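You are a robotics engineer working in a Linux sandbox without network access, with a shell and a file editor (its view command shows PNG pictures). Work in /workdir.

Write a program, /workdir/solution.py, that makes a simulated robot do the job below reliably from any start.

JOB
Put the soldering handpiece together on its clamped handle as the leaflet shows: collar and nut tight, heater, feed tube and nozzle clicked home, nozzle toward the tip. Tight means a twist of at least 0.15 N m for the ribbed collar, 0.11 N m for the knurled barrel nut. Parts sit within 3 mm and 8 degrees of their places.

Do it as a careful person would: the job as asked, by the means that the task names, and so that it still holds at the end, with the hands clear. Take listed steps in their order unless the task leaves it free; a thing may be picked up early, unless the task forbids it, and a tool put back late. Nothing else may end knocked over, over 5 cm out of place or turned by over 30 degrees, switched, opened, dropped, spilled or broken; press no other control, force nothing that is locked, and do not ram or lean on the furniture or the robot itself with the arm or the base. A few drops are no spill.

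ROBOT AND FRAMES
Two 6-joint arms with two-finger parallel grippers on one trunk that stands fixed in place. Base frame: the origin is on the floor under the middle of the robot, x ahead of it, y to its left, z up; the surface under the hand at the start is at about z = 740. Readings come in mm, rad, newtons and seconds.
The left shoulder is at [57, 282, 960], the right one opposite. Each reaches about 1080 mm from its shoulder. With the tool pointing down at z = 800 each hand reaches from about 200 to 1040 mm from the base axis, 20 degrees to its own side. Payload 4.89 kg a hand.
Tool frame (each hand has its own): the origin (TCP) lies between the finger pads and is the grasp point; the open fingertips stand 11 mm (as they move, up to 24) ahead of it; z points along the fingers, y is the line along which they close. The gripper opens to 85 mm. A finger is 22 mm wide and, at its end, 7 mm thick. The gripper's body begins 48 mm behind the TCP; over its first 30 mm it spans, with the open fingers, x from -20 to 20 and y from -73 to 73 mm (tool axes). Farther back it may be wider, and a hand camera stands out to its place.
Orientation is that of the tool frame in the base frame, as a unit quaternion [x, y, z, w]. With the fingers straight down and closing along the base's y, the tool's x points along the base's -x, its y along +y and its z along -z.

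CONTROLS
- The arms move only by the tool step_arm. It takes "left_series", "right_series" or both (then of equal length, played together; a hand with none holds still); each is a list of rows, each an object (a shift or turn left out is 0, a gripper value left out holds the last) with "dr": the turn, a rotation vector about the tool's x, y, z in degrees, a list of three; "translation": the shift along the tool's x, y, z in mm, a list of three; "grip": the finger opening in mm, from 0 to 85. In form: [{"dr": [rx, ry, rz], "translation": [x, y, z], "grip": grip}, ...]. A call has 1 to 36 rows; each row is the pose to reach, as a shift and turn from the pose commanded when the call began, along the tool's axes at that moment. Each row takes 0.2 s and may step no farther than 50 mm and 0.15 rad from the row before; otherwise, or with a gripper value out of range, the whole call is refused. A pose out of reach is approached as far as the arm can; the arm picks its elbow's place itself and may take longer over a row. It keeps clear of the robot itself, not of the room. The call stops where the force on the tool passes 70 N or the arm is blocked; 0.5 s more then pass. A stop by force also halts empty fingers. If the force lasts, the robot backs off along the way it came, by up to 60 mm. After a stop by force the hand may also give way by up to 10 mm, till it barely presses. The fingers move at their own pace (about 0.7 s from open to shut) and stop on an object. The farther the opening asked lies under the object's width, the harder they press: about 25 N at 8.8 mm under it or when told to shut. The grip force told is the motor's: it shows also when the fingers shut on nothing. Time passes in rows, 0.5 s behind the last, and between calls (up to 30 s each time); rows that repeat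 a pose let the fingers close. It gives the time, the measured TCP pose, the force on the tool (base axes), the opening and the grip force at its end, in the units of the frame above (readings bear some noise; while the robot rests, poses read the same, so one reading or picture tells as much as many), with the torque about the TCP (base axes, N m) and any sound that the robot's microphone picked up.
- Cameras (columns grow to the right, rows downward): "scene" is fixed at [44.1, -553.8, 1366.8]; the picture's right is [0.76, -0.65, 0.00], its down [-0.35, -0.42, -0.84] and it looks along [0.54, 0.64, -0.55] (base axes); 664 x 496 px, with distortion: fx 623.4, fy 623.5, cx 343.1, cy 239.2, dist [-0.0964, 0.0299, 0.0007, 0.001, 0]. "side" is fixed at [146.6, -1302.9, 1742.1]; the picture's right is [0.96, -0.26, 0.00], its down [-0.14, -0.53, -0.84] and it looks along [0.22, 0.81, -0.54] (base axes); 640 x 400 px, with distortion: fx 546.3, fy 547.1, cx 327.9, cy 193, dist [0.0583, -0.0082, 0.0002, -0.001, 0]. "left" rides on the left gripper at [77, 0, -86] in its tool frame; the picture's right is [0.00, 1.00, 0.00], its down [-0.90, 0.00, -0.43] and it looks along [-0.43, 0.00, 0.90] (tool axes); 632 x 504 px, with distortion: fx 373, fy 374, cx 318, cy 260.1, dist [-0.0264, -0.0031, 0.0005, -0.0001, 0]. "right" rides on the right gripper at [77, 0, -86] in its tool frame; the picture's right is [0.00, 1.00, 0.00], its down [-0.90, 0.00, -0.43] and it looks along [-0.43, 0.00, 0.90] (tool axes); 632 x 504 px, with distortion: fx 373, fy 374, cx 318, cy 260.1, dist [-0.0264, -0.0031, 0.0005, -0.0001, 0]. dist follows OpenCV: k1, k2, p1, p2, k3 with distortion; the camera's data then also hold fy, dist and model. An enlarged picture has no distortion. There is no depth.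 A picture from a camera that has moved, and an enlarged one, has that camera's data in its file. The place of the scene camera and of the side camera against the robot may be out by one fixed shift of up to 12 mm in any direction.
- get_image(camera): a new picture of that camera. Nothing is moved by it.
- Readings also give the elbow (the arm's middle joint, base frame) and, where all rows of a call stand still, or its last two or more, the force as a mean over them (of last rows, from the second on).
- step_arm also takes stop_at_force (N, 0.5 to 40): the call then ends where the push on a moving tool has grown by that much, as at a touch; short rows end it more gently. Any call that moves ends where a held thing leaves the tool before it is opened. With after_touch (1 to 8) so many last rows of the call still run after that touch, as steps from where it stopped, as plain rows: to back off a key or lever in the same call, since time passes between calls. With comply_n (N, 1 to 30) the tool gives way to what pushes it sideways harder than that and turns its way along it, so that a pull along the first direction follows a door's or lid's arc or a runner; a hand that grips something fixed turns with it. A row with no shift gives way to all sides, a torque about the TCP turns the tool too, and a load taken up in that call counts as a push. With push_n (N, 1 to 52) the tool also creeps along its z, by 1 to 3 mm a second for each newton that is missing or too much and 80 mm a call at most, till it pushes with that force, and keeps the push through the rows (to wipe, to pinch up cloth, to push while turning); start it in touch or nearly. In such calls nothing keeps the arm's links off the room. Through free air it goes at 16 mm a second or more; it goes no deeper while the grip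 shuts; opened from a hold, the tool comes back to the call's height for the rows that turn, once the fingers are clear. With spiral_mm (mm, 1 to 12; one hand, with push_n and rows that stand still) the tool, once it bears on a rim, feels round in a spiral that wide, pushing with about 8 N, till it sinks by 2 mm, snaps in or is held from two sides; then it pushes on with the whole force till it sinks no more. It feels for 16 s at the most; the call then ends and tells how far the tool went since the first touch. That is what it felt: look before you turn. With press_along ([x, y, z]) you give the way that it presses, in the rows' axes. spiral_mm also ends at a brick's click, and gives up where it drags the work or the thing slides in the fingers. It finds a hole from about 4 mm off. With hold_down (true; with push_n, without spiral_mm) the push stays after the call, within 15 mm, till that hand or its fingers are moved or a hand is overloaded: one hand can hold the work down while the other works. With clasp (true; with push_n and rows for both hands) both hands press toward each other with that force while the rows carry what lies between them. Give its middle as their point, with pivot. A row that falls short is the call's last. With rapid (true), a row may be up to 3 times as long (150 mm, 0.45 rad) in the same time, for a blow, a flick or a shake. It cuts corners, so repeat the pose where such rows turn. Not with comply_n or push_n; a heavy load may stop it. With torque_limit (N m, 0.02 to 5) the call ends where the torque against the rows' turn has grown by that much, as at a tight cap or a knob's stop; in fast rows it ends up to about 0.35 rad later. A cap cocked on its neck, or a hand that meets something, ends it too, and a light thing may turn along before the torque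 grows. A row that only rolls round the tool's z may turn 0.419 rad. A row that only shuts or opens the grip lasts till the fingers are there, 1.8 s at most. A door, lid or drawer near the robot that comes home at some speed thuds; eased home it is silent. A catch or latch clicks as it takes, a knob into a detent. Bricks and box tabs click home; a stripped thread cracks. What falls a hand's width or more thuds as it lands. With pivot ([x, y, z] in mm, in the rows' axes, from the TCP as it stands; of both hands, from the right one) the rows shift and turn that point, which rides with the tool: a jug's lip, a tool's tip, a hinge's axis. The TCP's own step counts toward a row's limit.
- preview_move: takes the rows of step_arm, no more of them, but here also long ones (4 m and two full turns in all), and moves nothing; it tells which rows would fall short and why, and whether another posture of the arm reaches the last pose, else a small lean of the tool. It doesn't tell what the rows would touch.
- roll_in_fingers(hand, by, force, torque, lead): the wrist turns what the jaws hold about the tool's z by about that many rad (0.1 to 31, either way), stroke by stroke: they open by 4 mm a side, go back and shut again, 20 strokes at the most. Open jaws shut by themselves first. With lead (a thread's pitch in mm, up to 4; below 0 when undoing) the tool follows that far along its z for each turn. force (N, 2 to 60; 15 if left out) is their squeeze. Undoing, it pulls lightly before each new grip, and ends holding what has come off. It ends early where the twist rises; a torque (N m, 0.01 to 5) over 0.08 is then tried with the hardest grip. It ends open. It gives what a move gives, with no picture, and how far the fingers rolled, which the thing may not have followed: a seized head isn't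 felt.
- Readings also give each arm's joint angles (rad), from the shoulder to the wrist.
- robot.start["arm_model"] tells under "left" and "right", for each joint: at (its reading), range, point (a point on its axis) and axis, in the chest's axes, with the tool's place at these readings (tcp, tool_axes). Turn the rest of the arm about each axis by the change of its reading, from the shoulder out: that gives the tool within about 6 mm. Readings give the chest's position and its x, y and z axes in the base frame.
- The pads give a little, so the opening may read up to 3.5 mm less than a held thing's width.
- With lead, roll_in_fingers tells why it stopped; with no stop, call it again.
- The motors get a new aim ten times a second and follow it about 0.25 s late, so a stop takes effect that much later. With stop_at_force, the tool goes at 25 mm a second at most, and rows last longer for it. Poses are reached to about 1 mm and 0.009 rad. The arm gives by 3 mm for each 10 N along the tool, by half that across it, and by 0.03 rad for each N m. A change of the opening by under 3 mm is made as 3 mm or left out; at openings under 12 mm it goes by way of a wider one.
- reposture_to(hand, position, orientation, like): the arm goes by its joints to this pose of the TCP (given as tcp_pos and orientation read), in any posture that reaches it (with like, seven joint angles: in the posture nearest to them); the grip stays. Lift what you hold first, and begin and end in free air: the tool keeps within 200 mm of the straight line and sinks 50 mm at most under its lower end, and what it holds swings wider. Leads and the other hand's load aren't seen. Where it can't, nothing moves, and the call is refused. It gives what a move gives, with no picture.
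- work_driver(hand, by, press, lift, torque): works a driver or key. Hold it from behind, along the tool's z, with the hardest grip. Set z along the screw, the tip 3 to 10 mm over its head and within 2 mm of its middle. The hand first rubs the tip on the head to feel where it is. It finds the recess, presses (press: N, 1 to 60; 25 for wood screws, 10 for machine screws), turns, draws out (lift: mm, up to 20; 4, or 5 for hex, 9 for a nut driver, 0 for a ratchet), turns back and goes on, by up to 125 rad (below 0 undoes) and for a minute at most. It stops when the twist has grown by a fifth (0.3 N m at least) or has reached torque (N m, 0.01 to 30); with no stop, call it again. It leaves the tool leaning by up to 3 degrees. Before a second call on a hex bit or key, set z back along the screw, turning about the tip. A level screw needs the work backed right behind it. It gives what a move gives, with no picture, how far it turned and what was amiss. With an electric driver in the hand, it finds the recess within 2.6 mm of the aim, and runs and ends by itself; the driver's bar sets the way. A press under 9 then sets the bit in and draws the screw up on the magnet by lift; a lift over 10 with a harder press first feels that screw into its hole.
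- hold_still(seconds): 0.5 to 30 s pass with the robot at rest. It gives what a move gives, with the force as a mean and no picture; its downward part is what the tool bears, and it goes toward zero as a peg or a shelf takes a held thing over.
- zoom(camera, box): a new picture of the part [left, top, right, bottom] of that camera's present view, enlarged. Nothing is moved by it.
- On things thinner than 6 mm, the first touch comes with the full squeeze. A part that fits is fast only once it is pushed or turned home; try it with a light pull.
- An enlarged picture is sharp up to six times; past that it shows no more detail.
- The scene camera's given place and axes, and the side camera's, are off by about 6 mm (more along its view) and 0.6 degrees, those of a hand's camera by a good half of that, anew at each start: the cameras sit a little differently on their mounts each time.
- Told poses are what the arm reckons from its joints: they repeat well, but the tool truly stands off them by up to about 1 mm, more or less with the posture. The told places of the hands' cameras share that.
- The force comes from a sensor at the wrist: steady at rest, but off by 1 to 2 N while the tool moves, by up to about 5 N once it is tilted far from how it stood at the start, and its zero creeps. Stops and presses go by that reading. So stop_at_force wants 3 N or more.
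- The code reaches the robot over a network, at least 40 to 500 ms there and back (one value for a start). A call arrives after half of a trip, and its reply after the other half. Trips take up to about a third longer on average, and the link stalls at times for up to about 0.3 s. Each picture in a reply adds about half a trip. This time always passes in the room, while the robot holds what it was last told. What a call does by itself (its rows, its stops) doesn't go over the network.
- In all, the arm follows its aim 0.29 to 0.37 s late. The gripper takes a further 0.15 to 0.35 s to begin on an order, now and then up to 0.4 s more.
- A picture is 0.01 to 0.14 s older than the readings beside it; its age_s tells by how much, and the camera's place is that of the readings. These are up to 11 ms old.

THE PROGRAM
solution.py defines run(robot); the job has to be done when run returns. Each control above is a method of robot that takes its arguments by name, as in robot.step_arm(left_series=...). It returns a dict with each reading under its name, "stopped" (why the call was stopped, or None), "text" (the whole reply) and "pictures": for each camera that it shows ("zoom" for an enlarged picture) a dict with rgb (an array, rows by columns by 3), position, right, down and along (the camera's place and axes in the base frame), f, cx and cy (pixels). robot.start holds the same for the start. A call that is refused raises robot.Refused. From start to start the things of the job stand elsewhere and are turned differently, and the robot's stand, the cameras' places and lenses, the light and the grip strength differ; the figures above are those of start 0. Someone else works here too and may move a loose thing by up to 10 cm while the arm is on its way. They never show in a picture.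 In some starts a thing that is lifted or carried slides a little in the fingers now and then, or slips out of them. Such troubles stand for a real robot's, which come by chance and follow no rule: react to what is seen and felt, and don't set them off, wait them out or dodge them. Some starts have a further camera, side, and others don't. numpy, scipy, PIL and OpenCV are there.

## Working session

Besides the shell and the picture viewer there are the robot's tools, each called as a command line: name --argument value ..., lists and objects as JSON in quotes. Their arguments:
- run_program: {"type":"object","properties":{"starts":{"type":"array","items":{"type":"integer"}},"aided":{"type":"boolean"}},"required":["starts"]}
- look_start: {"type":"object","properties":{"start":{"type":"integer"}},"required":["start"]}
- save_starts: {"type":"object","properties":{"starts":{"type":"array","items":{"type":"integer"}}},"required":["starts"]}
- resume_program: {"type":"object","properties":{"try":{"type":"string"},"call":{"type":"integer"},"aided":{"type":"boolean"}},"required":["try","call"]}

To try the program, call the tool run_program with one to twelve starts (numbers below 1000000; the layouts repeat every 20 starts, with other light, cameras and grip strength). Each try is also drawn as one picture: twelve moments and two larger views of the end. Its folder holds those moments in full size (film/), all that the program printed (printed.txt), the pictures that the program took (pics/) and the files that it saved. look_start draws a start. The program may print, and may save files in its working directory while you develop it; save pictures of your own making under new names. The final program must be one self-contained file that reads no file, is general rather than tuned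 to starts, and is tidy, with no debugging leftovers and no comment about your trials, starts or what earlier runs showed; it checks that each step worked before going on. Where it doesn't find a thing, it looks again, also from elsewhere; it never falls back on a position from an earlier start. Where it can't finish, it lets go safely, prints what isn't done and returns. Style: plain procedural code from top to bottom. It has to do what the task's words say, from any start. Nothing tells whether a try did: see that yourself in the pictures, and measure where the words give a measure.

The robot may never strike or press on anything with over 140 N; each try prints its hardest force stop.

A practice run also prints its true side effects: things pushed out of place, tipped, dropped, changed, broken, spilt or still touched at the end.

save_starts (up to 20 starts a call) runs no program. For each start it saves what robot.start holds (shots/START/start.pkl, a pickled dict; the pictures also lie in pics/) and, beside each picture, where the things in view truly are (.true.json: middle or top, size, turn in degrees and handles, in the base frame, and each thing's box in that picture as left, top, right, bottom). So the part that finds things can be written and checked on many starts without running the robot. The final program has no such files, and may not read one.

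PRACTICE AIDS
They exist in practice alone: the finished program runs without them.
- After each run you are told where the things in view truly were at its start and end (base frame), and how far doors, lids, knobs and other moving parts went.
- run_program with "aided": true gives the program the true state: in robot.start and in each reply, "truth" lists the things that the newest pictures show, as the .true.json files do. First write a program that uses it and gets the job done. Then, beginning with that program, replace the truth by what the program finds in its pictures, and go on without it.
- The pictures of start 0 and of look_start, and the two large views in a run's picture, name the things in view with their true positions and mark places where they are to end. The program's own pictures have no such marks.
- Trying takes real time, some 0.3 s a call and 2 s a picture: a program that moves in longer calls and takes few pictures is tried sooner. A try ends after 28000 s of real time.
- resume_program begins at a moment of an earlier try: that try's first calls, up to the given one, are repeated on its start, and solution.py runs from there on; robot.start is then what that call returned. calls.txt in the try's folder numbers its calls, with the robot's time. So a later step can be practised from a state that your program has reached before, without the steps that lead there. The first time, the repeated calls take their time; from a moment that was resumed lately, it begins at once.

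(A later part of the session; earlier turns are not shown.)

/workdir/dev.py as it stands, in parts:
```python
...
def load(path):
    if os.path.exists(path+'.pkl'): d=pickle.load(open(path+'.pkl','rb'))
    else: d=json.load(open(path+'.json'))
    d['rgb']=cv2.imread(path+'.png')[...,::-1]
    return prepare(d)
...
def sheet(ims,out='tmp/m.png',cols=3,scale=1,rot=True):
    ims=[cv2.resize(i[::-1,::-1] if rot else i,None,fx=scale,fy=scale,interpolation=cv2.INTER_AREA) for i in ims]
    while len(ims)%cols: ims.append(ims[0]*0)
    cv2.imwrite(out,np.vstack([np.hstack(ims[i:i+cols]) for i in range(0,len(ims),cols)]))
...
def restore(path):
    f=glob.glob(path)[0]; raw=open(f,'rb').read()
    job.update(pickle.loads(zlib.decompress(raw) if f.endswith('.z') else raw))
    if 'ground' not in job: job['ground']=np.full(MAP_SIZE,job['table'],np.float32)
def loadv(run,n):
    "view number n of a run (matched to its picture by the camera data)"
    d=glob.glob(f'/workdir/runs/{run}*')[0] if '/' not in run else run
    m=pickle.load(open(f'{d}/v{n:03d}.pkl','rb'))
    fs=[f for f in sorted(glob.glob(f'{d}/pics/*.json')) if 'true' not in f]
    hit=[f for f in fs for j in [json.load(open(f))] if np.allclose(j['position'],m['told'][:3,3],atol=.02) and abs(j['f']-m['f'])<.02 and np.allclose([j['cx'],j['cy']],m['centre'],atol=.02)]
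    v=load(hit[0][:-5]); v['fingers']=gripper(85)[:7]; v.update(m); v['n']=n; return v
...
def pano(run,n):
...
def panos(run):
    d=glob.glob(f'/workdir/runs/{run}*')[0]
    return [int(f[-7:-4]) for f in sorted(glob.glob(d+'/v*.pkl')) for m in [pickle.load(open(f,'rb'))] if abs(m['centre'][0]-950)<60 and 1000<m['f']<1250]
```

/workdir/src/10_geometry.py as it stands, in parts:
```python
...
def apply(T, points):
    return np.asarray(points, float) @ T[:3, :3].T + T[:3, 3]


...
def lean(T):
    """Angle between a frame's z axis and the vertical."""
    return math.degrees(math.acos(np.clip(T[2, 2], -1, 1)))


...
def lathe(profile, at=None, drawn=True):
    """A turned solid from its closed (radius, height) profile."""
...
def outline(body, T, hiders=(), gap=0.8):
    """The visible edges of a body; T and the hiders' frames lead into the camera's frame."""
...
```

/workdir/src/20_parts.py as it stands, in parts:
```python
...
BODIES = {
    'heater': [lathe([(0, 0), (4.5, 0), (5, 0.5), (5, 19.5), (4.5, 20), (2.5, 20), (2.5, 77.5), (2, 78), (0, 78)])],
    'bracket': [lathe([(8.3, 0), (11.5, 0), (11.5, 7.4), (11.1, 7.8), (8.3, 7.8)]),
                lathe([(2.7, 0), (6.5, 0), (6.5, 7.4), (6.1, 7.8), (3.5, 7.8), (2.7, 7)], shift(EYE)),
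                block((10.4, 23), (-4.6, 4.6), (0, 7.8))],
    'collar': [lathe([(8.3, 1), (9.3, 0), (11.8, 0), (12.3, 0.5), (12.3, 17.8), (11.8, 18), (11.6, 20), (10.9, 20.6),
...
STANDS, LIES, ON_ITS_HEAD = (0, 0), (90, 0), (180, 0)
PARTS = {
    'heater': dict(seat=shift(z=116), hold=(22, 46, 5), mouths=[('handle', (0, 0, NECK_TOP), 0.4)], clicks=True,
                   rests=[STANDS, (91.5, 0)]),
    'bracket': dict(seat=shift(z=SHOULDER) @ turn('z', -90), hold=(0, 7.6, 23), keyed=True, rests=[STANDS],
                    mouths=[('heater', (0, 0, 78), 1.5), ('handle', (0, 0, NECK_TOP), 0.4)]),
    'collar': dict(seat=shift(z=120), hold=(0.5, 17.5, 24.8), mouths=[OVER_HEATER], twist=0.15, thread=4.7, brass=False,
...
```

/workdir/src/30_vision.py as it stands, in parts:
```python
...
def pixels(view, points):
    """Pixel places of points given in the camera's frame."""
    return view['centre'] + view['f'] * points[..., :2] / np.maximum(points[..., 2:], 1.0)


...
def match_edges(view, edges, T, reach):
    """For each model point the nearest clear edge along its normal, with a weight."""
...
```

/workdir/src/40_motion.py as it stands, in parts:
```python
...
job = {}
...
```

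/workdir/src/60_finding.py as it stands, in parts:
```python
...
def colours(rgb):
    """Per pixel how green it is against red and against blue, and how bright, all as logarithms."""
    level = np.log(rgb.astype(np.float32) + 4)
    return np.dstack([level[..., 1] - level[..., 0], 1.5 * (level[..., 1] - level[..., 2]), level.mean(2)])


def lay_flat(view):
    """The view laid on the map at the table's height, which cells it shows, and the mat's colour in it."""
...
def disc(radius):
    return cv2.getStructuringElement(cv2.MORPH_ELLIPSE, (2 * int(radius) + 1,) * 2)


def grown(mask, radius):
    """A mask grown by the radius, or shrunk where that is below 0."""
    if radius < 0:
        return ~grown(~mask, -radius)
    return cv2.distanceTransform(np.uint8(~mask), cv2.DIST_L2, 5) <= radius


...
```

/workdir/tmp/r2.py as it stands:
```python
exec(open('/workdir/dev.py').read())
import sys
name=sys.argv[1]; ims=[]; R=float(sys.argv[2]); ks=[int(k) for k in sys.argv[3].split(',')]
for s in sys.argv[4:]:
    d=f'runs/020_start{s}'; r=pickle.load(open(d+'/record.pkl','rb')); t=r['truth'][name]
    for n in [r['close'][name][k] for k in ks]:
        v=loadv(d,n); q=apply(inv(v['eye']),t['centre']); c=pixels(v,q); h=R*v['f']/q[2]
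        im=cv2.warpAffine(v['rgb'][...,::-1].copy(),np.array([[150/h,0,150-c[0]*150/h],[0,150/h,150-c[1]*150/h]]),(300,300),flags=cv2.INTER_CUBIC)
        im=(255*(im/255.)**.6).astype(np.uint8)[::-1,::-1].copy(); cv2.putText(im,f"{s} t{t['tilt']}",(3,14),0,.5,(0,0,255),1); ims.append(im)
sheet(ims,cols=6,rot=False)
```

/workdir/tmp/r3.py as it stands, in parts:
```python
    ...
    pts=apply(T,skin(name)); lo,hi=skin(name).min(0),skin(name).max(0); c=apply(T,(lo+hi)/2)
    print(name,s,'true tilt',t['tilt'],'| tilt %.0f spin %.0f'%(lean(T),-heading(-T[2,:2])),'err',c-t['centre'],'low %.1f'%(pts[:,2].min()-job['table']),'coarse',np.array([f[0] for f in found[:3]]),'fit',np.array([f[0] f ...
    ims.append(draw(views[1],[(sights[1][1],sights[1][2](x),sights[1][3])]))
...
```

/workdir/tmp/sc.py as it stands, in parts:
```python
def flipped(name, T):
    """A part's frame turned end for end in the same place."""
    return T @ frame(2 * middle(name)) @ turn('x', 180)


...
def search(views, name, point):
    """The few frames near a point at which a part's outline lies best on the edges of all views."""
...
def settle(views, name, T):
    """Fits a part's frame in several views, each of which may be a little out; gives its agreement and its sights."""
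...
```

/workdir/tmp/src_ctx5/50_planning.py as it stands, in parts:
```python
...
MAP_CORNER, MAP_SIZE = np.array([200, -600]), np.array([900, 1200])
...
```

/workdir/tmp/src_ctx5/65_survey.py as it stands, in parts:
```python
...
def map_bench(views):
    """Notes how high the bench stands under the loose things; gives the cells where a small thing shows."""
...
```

```bash
cd /workdir && sed -i "s/ spin %.0f'%(lean(T),-heading(-T\[2,:2\])),/'%lean(T),/; s/'coarse',np.array(\[f\[0\] for f in found\[:3\]\]),//" tmp/r3.py && (./py tmp/r3.py heater,collar,spacer > tmp/o1.txt 2>&1 &  ./py tmp/r3.py tip,barrel,nut > tmp/o2.txt 2>&1; wait); cat tmp/o1.txt tmp/o2.txt | sed 's/true tilt/T/; s/  */ /g'
```

```text
heater 60 T 100 | tilt 100 err [ 1.32 -0.04 -0.76] low -1.4 fit [0.84 0.84 0.83 0.83] [100, 100, 100, 100] sup [941. 42.] 2+1s
heater 64 T 0 | tilt 0 err [ 0.21 0.31 -1.65] low 6.4 fit [0.83 0.28 0.26 0.15] [0, 110, 112, 90] sup [ 968. -172.] 2+1s
heater 65 T 83 | tilt 83 err [ 0.07 -0.03 -1.11] low -1.4 fit [0.86 0.85 0.85 0.51] [83, 83, 83, 97] sup [938. -19.] 2+1s
heater 66 T 100 | tilt 100 err [ 0.35 -0.99 -0.78] low -0.6 fit [0.88 0.88 0.88 0.88] [100, 100, 100, 100] sup [993. 41.] 2+1s
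heater 67 T 0 | tilt 0 err [-0.88 0.61 -1.33] low 6.8 fit [0.9 0.15 0.14 0.13] [0, 95, 84, 94] sup [1124. -98.] 1+1s
heater 69 T 0 | tilt 0 err [-0.27 0.15 -0.54] low 6.9 fit [0.89 0.26 0.14 0.13] [0, 126, 102, 81] sup [1082. -113.] 1+1s
heater 70 T 0 | tilt 0 err [-1.47 -0.82 -1.1 ] low 6.6 fit [0.87 0.18 0.17 0.16] [0, 81, 92, 104] sup [1050. -104.] 1+1s
heater 71 T 0 | tilt 0 err [-0.7 -0.49 -0.45] low 7.6 fit [0.89 0.3 0.29 0.29] [0, 100, 100, 95] sup [1076. -92.] 1+1s
heater 73 T 0 | tilt 0 err [-0.67 1.23 -0.01] low 7.5 fit [0.89 0.35 0.33 0.31] [0, 112, 113, 109] sup [1079. -122.] 1+1s
heater 74 T 0 | tilt 0 err [ 1.18 -0.58 -6.19] low 1.4 fit [0.77 0.27 0.14 0.13] [0, 117, 91, 116] sup [ 807. -124.] 1+1s
heater 75 T 100 | tilt 100 err [-0.96 0.72 0.45] low -0.0 fit [0.86 0.86 0.85 0.85] [100, 100, 100, 100] sup [987. 114.] 2+1s
heater 88 T 92 | tilt 92 err [ 0.61 0.85 -0.59] low -1.1 fit [0.66 0.43 0.41 0.4 ] [92, 90, 111, 97] sup [ 616. -219.] 2+1s
collar 60 T 102 | tilt 102 err [ 1.81 1.63 -0.15] low 0.1 fit [0.66 0.66 0.45 0.29] [102, 102, 79, 10] sup [ 959. -675.] 2+1s
collar 64 T 0 | tilt 1 err [ 0.01 0.44 -0.77] low -0.5 fit [0.76 0.3 0.29 0.27] [1, 103, 105, 104] sup [ 990. -600.] 2+1s
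collar 65 T 110 | tilt 110 err [ 1.24 0.48 -0.69] low -0.0 fit [0.61 0.4 0.3 0.22] [110, 71, 130, 131] sup [ 901. -780.] 2+1s
collar 66 T 110 | tilt 109 err [ 0.04 1.49 -1.67] low -2.1 fit [0.62 0.42 0.36 0.33] [109, 77, 25, 110] sup [ 990. -829.] 3+1s
collar 67 T 110 | tilt 110 err [-0.9 0.37 0.16] low 0.6 fit [0.74 0.47 0.34 0.34] [110, 74, 114, 127] sup [1145. -583.] 2+2s
collar 69 T 110 | tilt 109 err [-0.56 0.81 -0.04] low -0.0 fit [0.63 0.62 0.36 0.33] [109, 109, 111, 99] sup [ 916. -795.] 2+2s
collar 70 T 0 | tilt 0 err [-1.42 -0.87 -0.56] low 7.5 fit [0.83 0.62 0.43 0.33] [0, 180, 99, 101] sup [1219. -578.] 2+2s
collar 71 T 110 | tilt 110 err [-1.84 1.51 -0.04] low 0.2 fit [0.7 0.7 0.43 0.21] [110, 110, 68, 92] sup [1030. -660.] 2+2s
collar 73 T 110 | tilt 109 err [ 0.56 -0.37 -0.87] low -0.8 fit [0.69 0.65 0.45 0.35] [109, 109, 70, 4] sup [1025. -480.] 2+2s
collar 74 T 0 | tilt 0 err [1.09 1.22 0.55] low 0.5 fit [0.81 0.34 0.33 0.32] [0, 105, 107, 106] sup [1131. -590.] 2+2s
collar 75 T 110 | tilt 109 err [ 0.01 0.12 -0.97] low -0.5 fit [0.7 0.52 0.41 0.35] [109, 70, 13, 96] sup [1043. -734.] 2+2s
collar 88 T 110 | tilt 109 err [0.26 0.83 0.69] low 0.0 fit [0.74 0.73 0.28 0.27] [109, 108, 12, 112] sup [1232. -632.] 2+1s
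spacer 60 T 0 | tilt 179 err [ 0.77 -1.36 -0.89] low -1.7 fit [0.95 0.94 0.5 0.47] [179, 0, 78, 114] sup [437. 551.] 1+1s
spacer 64 T 0 | tilt 0 err [ 1.2 0.55 -1.4 ] low -1.9 fit [0.88 0.87 0.42 0.4 ] [0, 179, 108, 90] sup [501. 380.] 1+1s
spacer 65 T 90 | tilt 90 err [ 0.52 -0.64 -2.13] low -1.3 fit [0.82 0.8 0.5 0.4 ] [90, 90, 97, 24] sup [364. 317.] 2+1s
spacer 66 T 180 | tilt 180 err [-0.02 0.72 -1.76] low -3.2 fit [0.95 0.94 0.34 0.3 ] [180, 0, 92, 74] sup [433. 537.] 2+1s
spacer 67 T 0 | tilt 0 err [-0.67 0.05 -0.12] low -0.5 fit [0.96 0.95 0.45 0.44] [0, 180, 97, 83] sup [562. 431.] 2+1s
spacer 69 T 90 | tilt 91 err [-0.46 2.16 -2.03] low -2.2 fit [0.84 0.83 0.62 0.53] [91, 89, 89, 91] sup [372. 335.] 2+1s
spacer 70 T 0 | tilt 180 err [-0.97 -0.11 -1.71] low -2.6 fit [0.94 0.94 0.38 0.3 ] [180, 0, 111, 94] sup [433. 533.] 2+1s
spacer 71 T 0 | tilt 1 err [-0.9 -1.09 0.12] low -0.4 fit [0.72 0.71 0.38 0.34] [1, 179, 115, 79] sup [373. 286.] 2+1s
spacer 73 T 0 | tilt 0 err [1.32 0.69 0.03] low -1.0 fit [0.95 0.94 0.38 0.36] [0, 180, 112, 73] sup [549. 421.] 2+1s
spacer 74 T 0 | tilt 180 err [-0.27 -1.99 -2.21] low -3.2 fit [0.92 0.92 0.33 0.32] [180, 0, 115, 101] sup [423. 527.] 1+1s
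spacer 75 T 90 | tilt 91 err [ 0.35 0.34 -1.58] low -1.2 fit [0.82 0.81 0.4 0.37] [91, 89, 109, 165] sup [352. 343.] 1+1s
spacer 88 T 0 | tilt 0 err [-0.37 0.62 -0.32] low -1.1 fit [0.96 0.96 0.4 0.38] [0, 180, 87, 77] sup [567. 434.] 1+1s
tip 60 T 90 | tilt 90 err [ 0.03 0.32 -1.36] low 6.9 fit [0.78 0.78 0.78 0.78] [90, 90, 90, 90] sup [ 596. -182.] 2+1s
tip 64 T 0 | tilt 0 err [ 0.74 0.31 -1.79] low 6.0 fit [0.73 0.31 0.3 0.25] [0, 91, 90, 91] sup [ 539. -206.] 1+1s
tip 65 T 90 | tilt 90 err [-0.01 -0.08 -2.08] low -1.3 fit [0.75 0.75 0.68 0.44] [90, 90, 90, 85] sup [554. -61.] 1+1s
tip 66 T 102 | tilt 103 err [-0.42 -0.47 -0.59] low -1.3 fit [0.8 0.79 0.79 0.36] [103, 103, 103, 82] sup [645. -42.] 1+1s
tip 67 T 90 | tilt 90 err [-1.26 0.22 -2.01] low -1.4 fit [0.8 0.8 0.8 0.78] [90, 90, 90, 90] sup [593. -47.] 1+1s
tip 69 T 0 | tilt 0 err [-0.04 -0.28 0.24] low 7.4 fit [0.76 0.31 0.3 0.24] [0, 101, 101, 89] sup [ 582. -199.] 1+1s
tip 70 T 86 | tilt 85 err [-0.43 -0.48 -2.3 ] low -2.4 fit [0.73 0.73 0.72 0.44] [85, 85, 86, 90] sup [395. -70.] 1+1s
tip 71 T 90 | tilt 90 err [-0.04 -1.18 -1.72] low -1.2 fit [0.71 0.71 0.71 0.7 ] [90, 90, 90, 90] sup [542. -68.] 1+1s
tip 73 T 81 | tilt 81 err [-1.04 0.4 1.16] low 0.7 fit [0.74 0.74 0.66 0.44] [81, 81, 80, 100] sup [ 539. -224.] 1+1s
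tip 74 T 90 | tilt 93 err [ 1.36 0.04 -2.27] low -2.3 fit [0.57 0.56 0.56 0.42] [93, 94, 96, 90] sup [266. -61.] 1+1s
tip 75 T 90 | tilt 90 err [-1.1 0.76 -0.53] low -0.1 fit [0.77 0.74 0.73 0.45] [90, 90, 90, 92] sup [555. -87.] 1+1s
tip 88 T 90 | tilt 90 err [ 0. 2.31 -1.92] low -1.7 fit [0.8 0.8 0.8 0.43] [90, 90, 90, 87] sup [597. -19.] 1+1s
barrel 60 T 92 | tilt 92 err [ 0.48 0.14 -1.17] low -1.4 fit [0.79 0.79 0.79 0.6 ] [92, 92, 92, 89] sup [830. 419.] 2+1s
barrel 64 T 92 | tilt 92 err [ 1.13 0.46 -1.83] low -1.9 fit [0.7 0.69 0.59 0.58] [92, 91, 89, 90] sup [682. 331.] 1+1s
barrel 65 T 92 | tilt 92 err [ 0.25 -0.87 -1.54] low -1.3 fit [0.83 0.82 0.81 0.62] [92, 92, 91, 90] sup [915. 540.] 2+1s
barrel 66 T 92 | tilt 91 err [ 0.17 -0.71 -0.07] low -1.0 fit [0.8 0.73 0.64 0.54] [91, 92, 90, 91] sup [841. 473.] 2+1s
barrel 67 T 0 | tilt 0 err [-1.17 1.72 -1.33] low -1.0 fit [0.93 0.7 0.26 0.25] [0, 180, 66, 128] sup [1229. 394.] 2+1s
barrel 69 T 81 | tilt 82 err [-0.55 0.43 0.63] low -0.0 fit [0.55 0.55 0.55 0.39] [82, 82, 82, 98] sup [551. 342.] 2+1s
barrel 70 T 0 | tilt 0 err [ 0.16 -0.64 -2.28] low -2.4 fit [0.91 0.68 0.3 0.26] [0, 180, 110, 107] sup [1215. 432.] 2+1s
barrel 71 T 92 | tilt 92 err [-1.45 2.36 -0.98] low -0.9 fit [0.8 0.8 0.79 0.55] [92, 92, 92, 92] sup [809. 492.] 2+1s
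barrel 73 T 92 | tilt 92 err [ 1.12 0.42 -0. ] low -0.7 fit [0.74 0.74 0.73 0.64] [92, 92, 91, 90] sup [654. 442.] 2+1s
barrel 74 T 92 | tilt 91 err [-0.78 -2.57 -0.89] low -1.5 fit [0.68 0.63 0.63 0.46] [91, 91, 91, 89] sup [601. 298.] 2+1s
barrel 75 T 92 | tilt 92 err [ 0.8 0.78 -0.4 ] low -0.6 fit [0.8 0.8 0.8 0.65] [92, 92, 92, 89] sup [822. 536.] 2+2s
barrel 88 T 84 | tilt 83 err [ 0.02 0.16 -0.65] low 2.4 fit [0.83 0.83 0.78 0.67] [83, 83, 81, 98] sup [881. 499.] 2+2s
nut 60 T 0 | tilt 0 err [-0.03 -1.46 -0.76] low -1.4 fit [0.92 0.7 0.36 0.31] [0, 179, 82, 100] sup [1266. 476.] 2+1s
nut 64 T 180 | tilt 179 err [ 0.23 -1.41 -0.08] low -0.6 fit [0.82 0.69 0.44 0.35] [179, 6, 90, 90] sup [954. 761.] 2+1s
nut 65 T 0 | tilt 0 err [ 0.34 -1.52 -0.82] low -0.9 fit [0.9 0.68 0.38 0.36] [0, 179, 75, 90] sup [1233. 438.] 2+1s
nut 66 T 0 | tilt 0 err [-0.09 -0.05 -0.12] low -1.5 fit [0.91 0.69 0.36 0.28] [0, 179, 86, 63] sup [1267. 437.] 2+1s
nut 67 T 0 | tilt 0 err [-0.61 -0.21 -0.27] low -0.6 fit [0.9 0.66 0.38 0.35] [0, 176, 95, 110] sup [1244. 421.] 2+1s
nut 69 T 0 | tilt 0 err [-0.18 2.33 0.11] low -1.0 fit [0.9 0.68 0.27 0.24] [0, 179, 85, 90] sup [1233. 437.] 2+1s
nut 70 T 0 | tilt 0 err [-0.59 -0.75 -0.92] low -1.7 fit [0.92 0.7 0.35 0.31] [0, 179, 89, 86] sup [1277. 475.] 2+1s
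nut 73 T 90 | tilt 90 err [ 0.98 1.22 -0.45] low -1.4 fit [0.77 0.7 0.47 0.47] [90, 91, 22, 158] sup [701. 268.] 2+1s
nut 74 T 0 | tilt 0 err [-0.68 -0.97 -1.43] low -2.3 fit [0.89 0.67 0.22 0.22] [0, 179, 100, 92] sup [1210. 411.] 2+1s
nut 75 T 0 | tilt 0 err [-0.4 -0.3 -0.31] low -0.8 fit [0.92 0.69 0.39 0.3 ] [0, 178, 84, 80] sup [1267. 476.] 2+1s
nut 88 T 0 | tilt 0 err [-0.76 0.67 0.21] low -0.5 fit [0.92 0.7 0.3 0.28] [0, 178, 69, 94] sup [1264. 492.] 2+1s
```

```bash
cd /workdir && ./py tmp/r2.py spacer 13 0,1,2 66 67 73 88 65 69 && cp tmp/m.png tmp/m1.png && python3 -c "
import cv2
cv2.imwrite('tmp/m.png',cv2.resize(cv2.imread('tmp/m1.png'),None,fx=.7,fy=.7,interpolation=cv2.INTER_AREA))"
```

```text
(no output)
```

View /workdir/tmp/m.png

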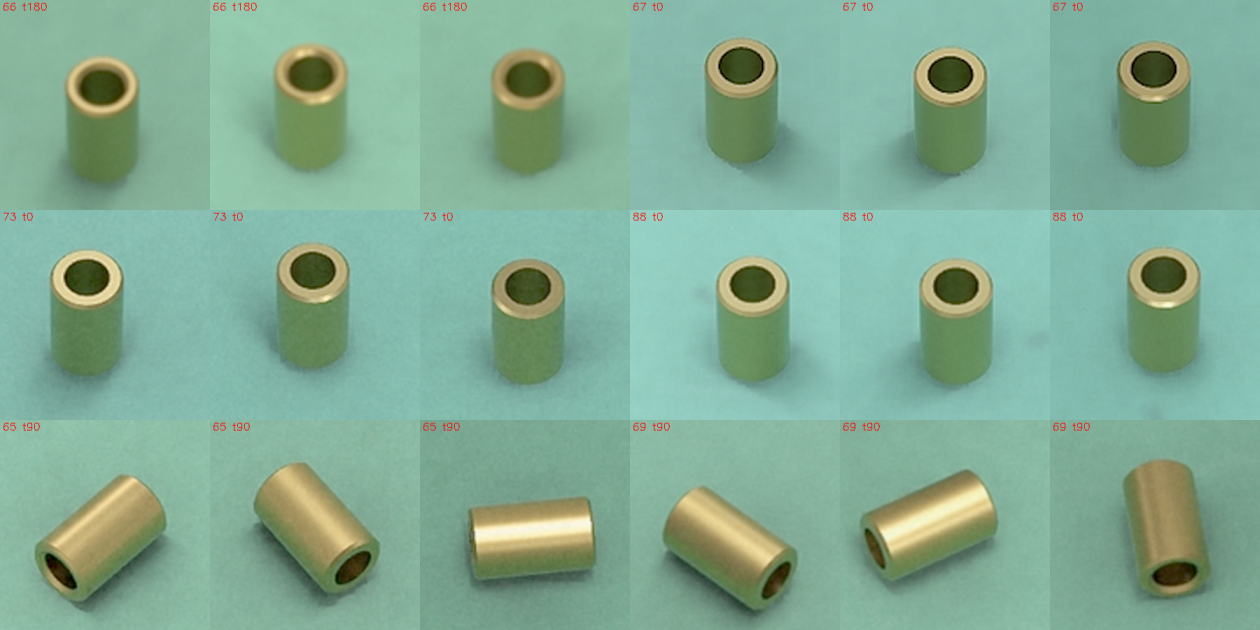

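```bash
cd /workdir && cat > tmp/ch.py <<'E'
def altered(views):
    """The cells that look different from the first survey in most of the views that are the same as then."""
    shown, changed = np.zeros((2, *MAP_SIZE), np.uint8)
    for view, (before, seen) in zip(views, job['before']):
        both = view['seen'] & seen
        now, before = colours(view['flat']), colours(before)
        now -= np.median((now - before)[both], axis=0)
        excess = np.maximum(now - cv2.dilate(before, disc(1)), cv2.erode(before, disc(1)) - now).max(2)
        shown += both
        changed += both & grown(cv2.blur(np.float32(both & (excess > TH)), (3, 3)) > 0.4, 7)
    return changed >= np.minimum(shown, 0.5 * shown + 0.9)
TH=0.1
E
cat > tmp/r6.py <<'E'
exec(open('/workdir/dev.py').read()); exec(open('/workdir/tmp/ch.py').read())
import sys
ims=[]
for run in sys.argv[1:]:
    restore(f'runs/{run}/s*_surveyed*'); ns=panos(run); n0=int(glob.glob(f'runs/{run}/s*_surveyed*')[0].split('/')[-1][1:4])
    first=[n for n in ns if n<=n0][:4]; later=[n for n in ns if n>n0][:4]; print(run,first,later)
    job['before']=[lay_flat(pano(run,n))[:2] for n in first]
    views=[pano(run,n) for n in later]
    odd=map_bench(views)
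    for v in views: v['flat']=lay_flat(v)[0]
    ch=altered(views)&(np.sum([v['seen'] for v in views],0)>1)
    im=np.where(views[0]['seen'][...,None],views[0]['flat'],views[1]['flat'])[...,::-1].copy()
    for m,c in ((odd,(255,0,0)),(ch,(0,0,255))):
        cv2.drawContours(im,cv2.findContours(np.uint8(m),cv2.RETR_LIST,cv2.CHAIN_APPROX_NONE)[0],-1,c,2)
    ims.append(im[50:750,250:1150]); print(ch.sum(),odd.sum())
sheet(ims,cols=3,scale=.62)
E
./py tmp/r6.py 018_start57 018_start58 018_start62 018_start61 020_start64 020_start75
```

```text
018_start57 [45, 55, 67, 77] [243, 253, 265, 275]
8500 27285
018_start58 [45, 55, 67, 77] [138, 148, 160, 170]
3424 26115
018_start62 [45, 55, 67, 77] [291, 301, 313, 323]
6810 22646
018_start61 [45, 55, 67, 77] [140, 150, 162, 172]
5001 28098
020_start64 [45, 55, 67, 77] [186, 196, 208, 218]
27271 33327
020_start75 [45, 55, 67, 77] [196, 206, 218, 228]
26720 33729
```

View /workdir/tmp/m.png

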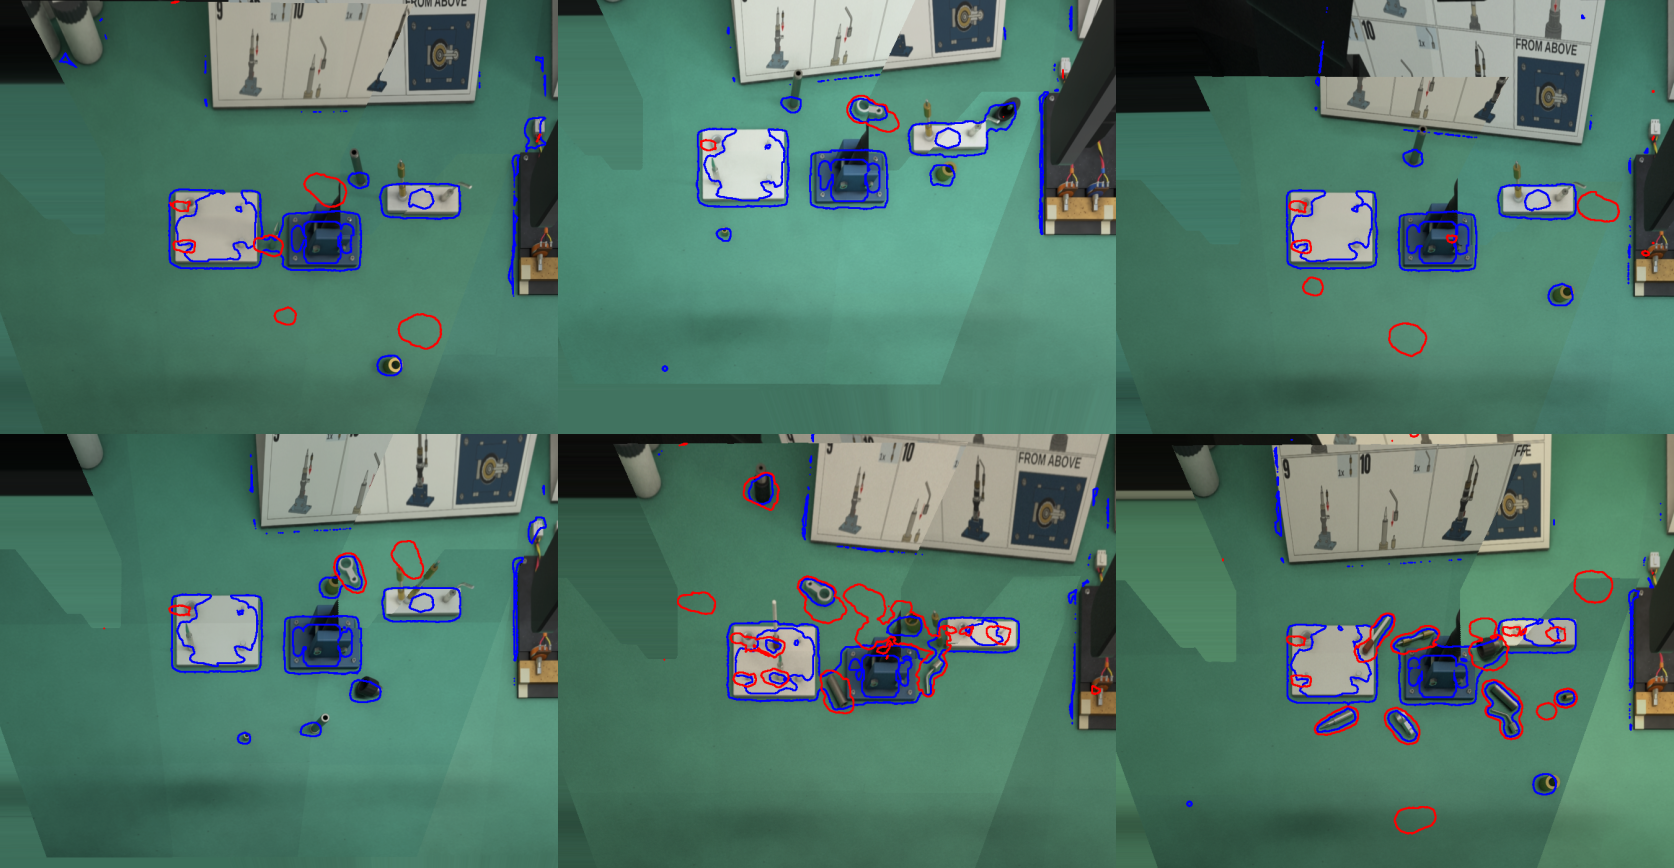

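```bash
cd /workdir && cat > tmp/r7.py <<'E'
exec(open('/workdir/dev.py').read()); exec(open('/workdir/tmp/sc.py').read())
import sys
PARTS['bracket']['rests']=[STANDS,ON_ITS_HEAD,(90,79.7),(90,-79.7)]
BODIES['bracket'][0]=lathe([(8.3,0.6),(8.9,0),(11.1,0),(11.5,0.4),(11.5,7.4),(11.1,7.8),(8.3,7.8)])
BODIES['spacer']=[lathe([(2.8,0.7),(3.5,0),(4.07,0),(4.5,0.5),(4.5,14.5),(4.07,15),(2.8,15)])]
def sup2(sights,x,name):
    out=np.zeros(2)
    for view, body, place, hiders in sights:
        for k, U in enumerate((place(x), flipped(name, place(x)))):
            e,target,normals,w=match_edges(view,outline(body,U,hiders,0.4),U,2)
            miss=((pixels(view,apply(U,e[:,:3]))-target)*normals).sum(1)
            out[k]+=(w*np.exp(-miss**2/2)).sum()-0.4*len(outline(body,U,hiders,0.4))
    return out
for name in sys.argv[1].split(','):
  for s in '60 64 65 66 67 69 70 71 73 74 75 88'.split():
    d=f'runs/020_start{s}'; r=pickle.load(open(d+'/record.pkl','rb')); t=r['truth'][name]
    restore(d+'/s*_dropped*'); job['things']={'handle':job['things']['handle']}
    views=[loadv(d,n) for n in r['close'][name]]
    T=search(views,name,np.array(t['centre']))[0][1]
    T=settle(views,name,T)[1]
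    if abs(lean(T)-t['tilt'])>60: T=flipped(name,T)
    a=settle(views,name,T); b=settle(views,name,flipped(name,T))
    sa,sb=sup2(a[4],a[3],name),sup2(b[4],b[3],name)
    print(name,s,t['tilt'],'score %.3f'%(a[0]-b[0]),'field %.0f %.0f'%(a[2][0]-a[2][1],b[2][1]-b[2][0]),'near %.0f %.0f | %.0f'%(sa[0]-sa[1],sb[1]-sb[0],sa[0]-sb[0]),flush=True)
E
(./py tmp/r7.py bracket > tmp/o1.txt 2>&1 &  ./py tmp/r7.py spacer > tmp/o2.txt 2>&1; wait); cat tmp/o1.txt tmp/o2.txt
```

```text
bracket 60 0 score 0.025 field 31 31 near 625 179 | 439
bracket 64 0 score 0.037 field 119 65 near 599 280 | 492
bracket 65 180 score 0.045 field 234 191 near 681 234 | 524
bracket 66 23 score 0.069 field 345 202 near 694 285 | 570
bracket 67 180 score 0.034 field 229 175 near 686 251 | 544
bracket 69 0 score 0.055 field 160 73 near 709 163 | 554
bracket 70 90 score 0.057 field 231 -17 near 378 8 | 237
bracket 71 180 score 0.062 field 312 262 near 580 193 | 444
bracket 73 0 score 0.057 field 216 142 near 719 342 | 593
bracket 74 180 score 0.037 field 252 183 near 661 164 | 514
bracket 75 90 score -0.052 field -17 -299 near -54 -393 | -294
bracket 88 0 score 0.047 field 152 96 near 721 326 | 587
spacer 60 0 score 0.008 field -62 -71 near 97 85 | 96
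spacer 64 0 score 0.028 field -22 -30 near 110 101 | 107
spacer 65 90 score -0.013 field -15 -62 near -15 -69 | -55
spacer 66 180 score -0.007 field 114 98 near 54 -6 | 32
spacer 67 0 score 0.016 field -42 -51 near 129 116 | 122
spacer 69 90 score -0.011 field -21 -65 near 8 -81 | -34
spacer 70 0 score 0.016 field -50 -55 near 120 113 | 117
spacer 71 0 score 0.003 field -12 -27 near 120 95 | 113
spacer 73 0 score 0.032 field -24 -35 near 132 117 | 127
spacer 74 0 score 0.021 field -23 -29 near 132 121 | 127
spacer 75 90 score 0.024 field 53 29 near 62 6 | 46
spacer 88 0 score 0.023 field -42 -51 near 133 117 | 129
```

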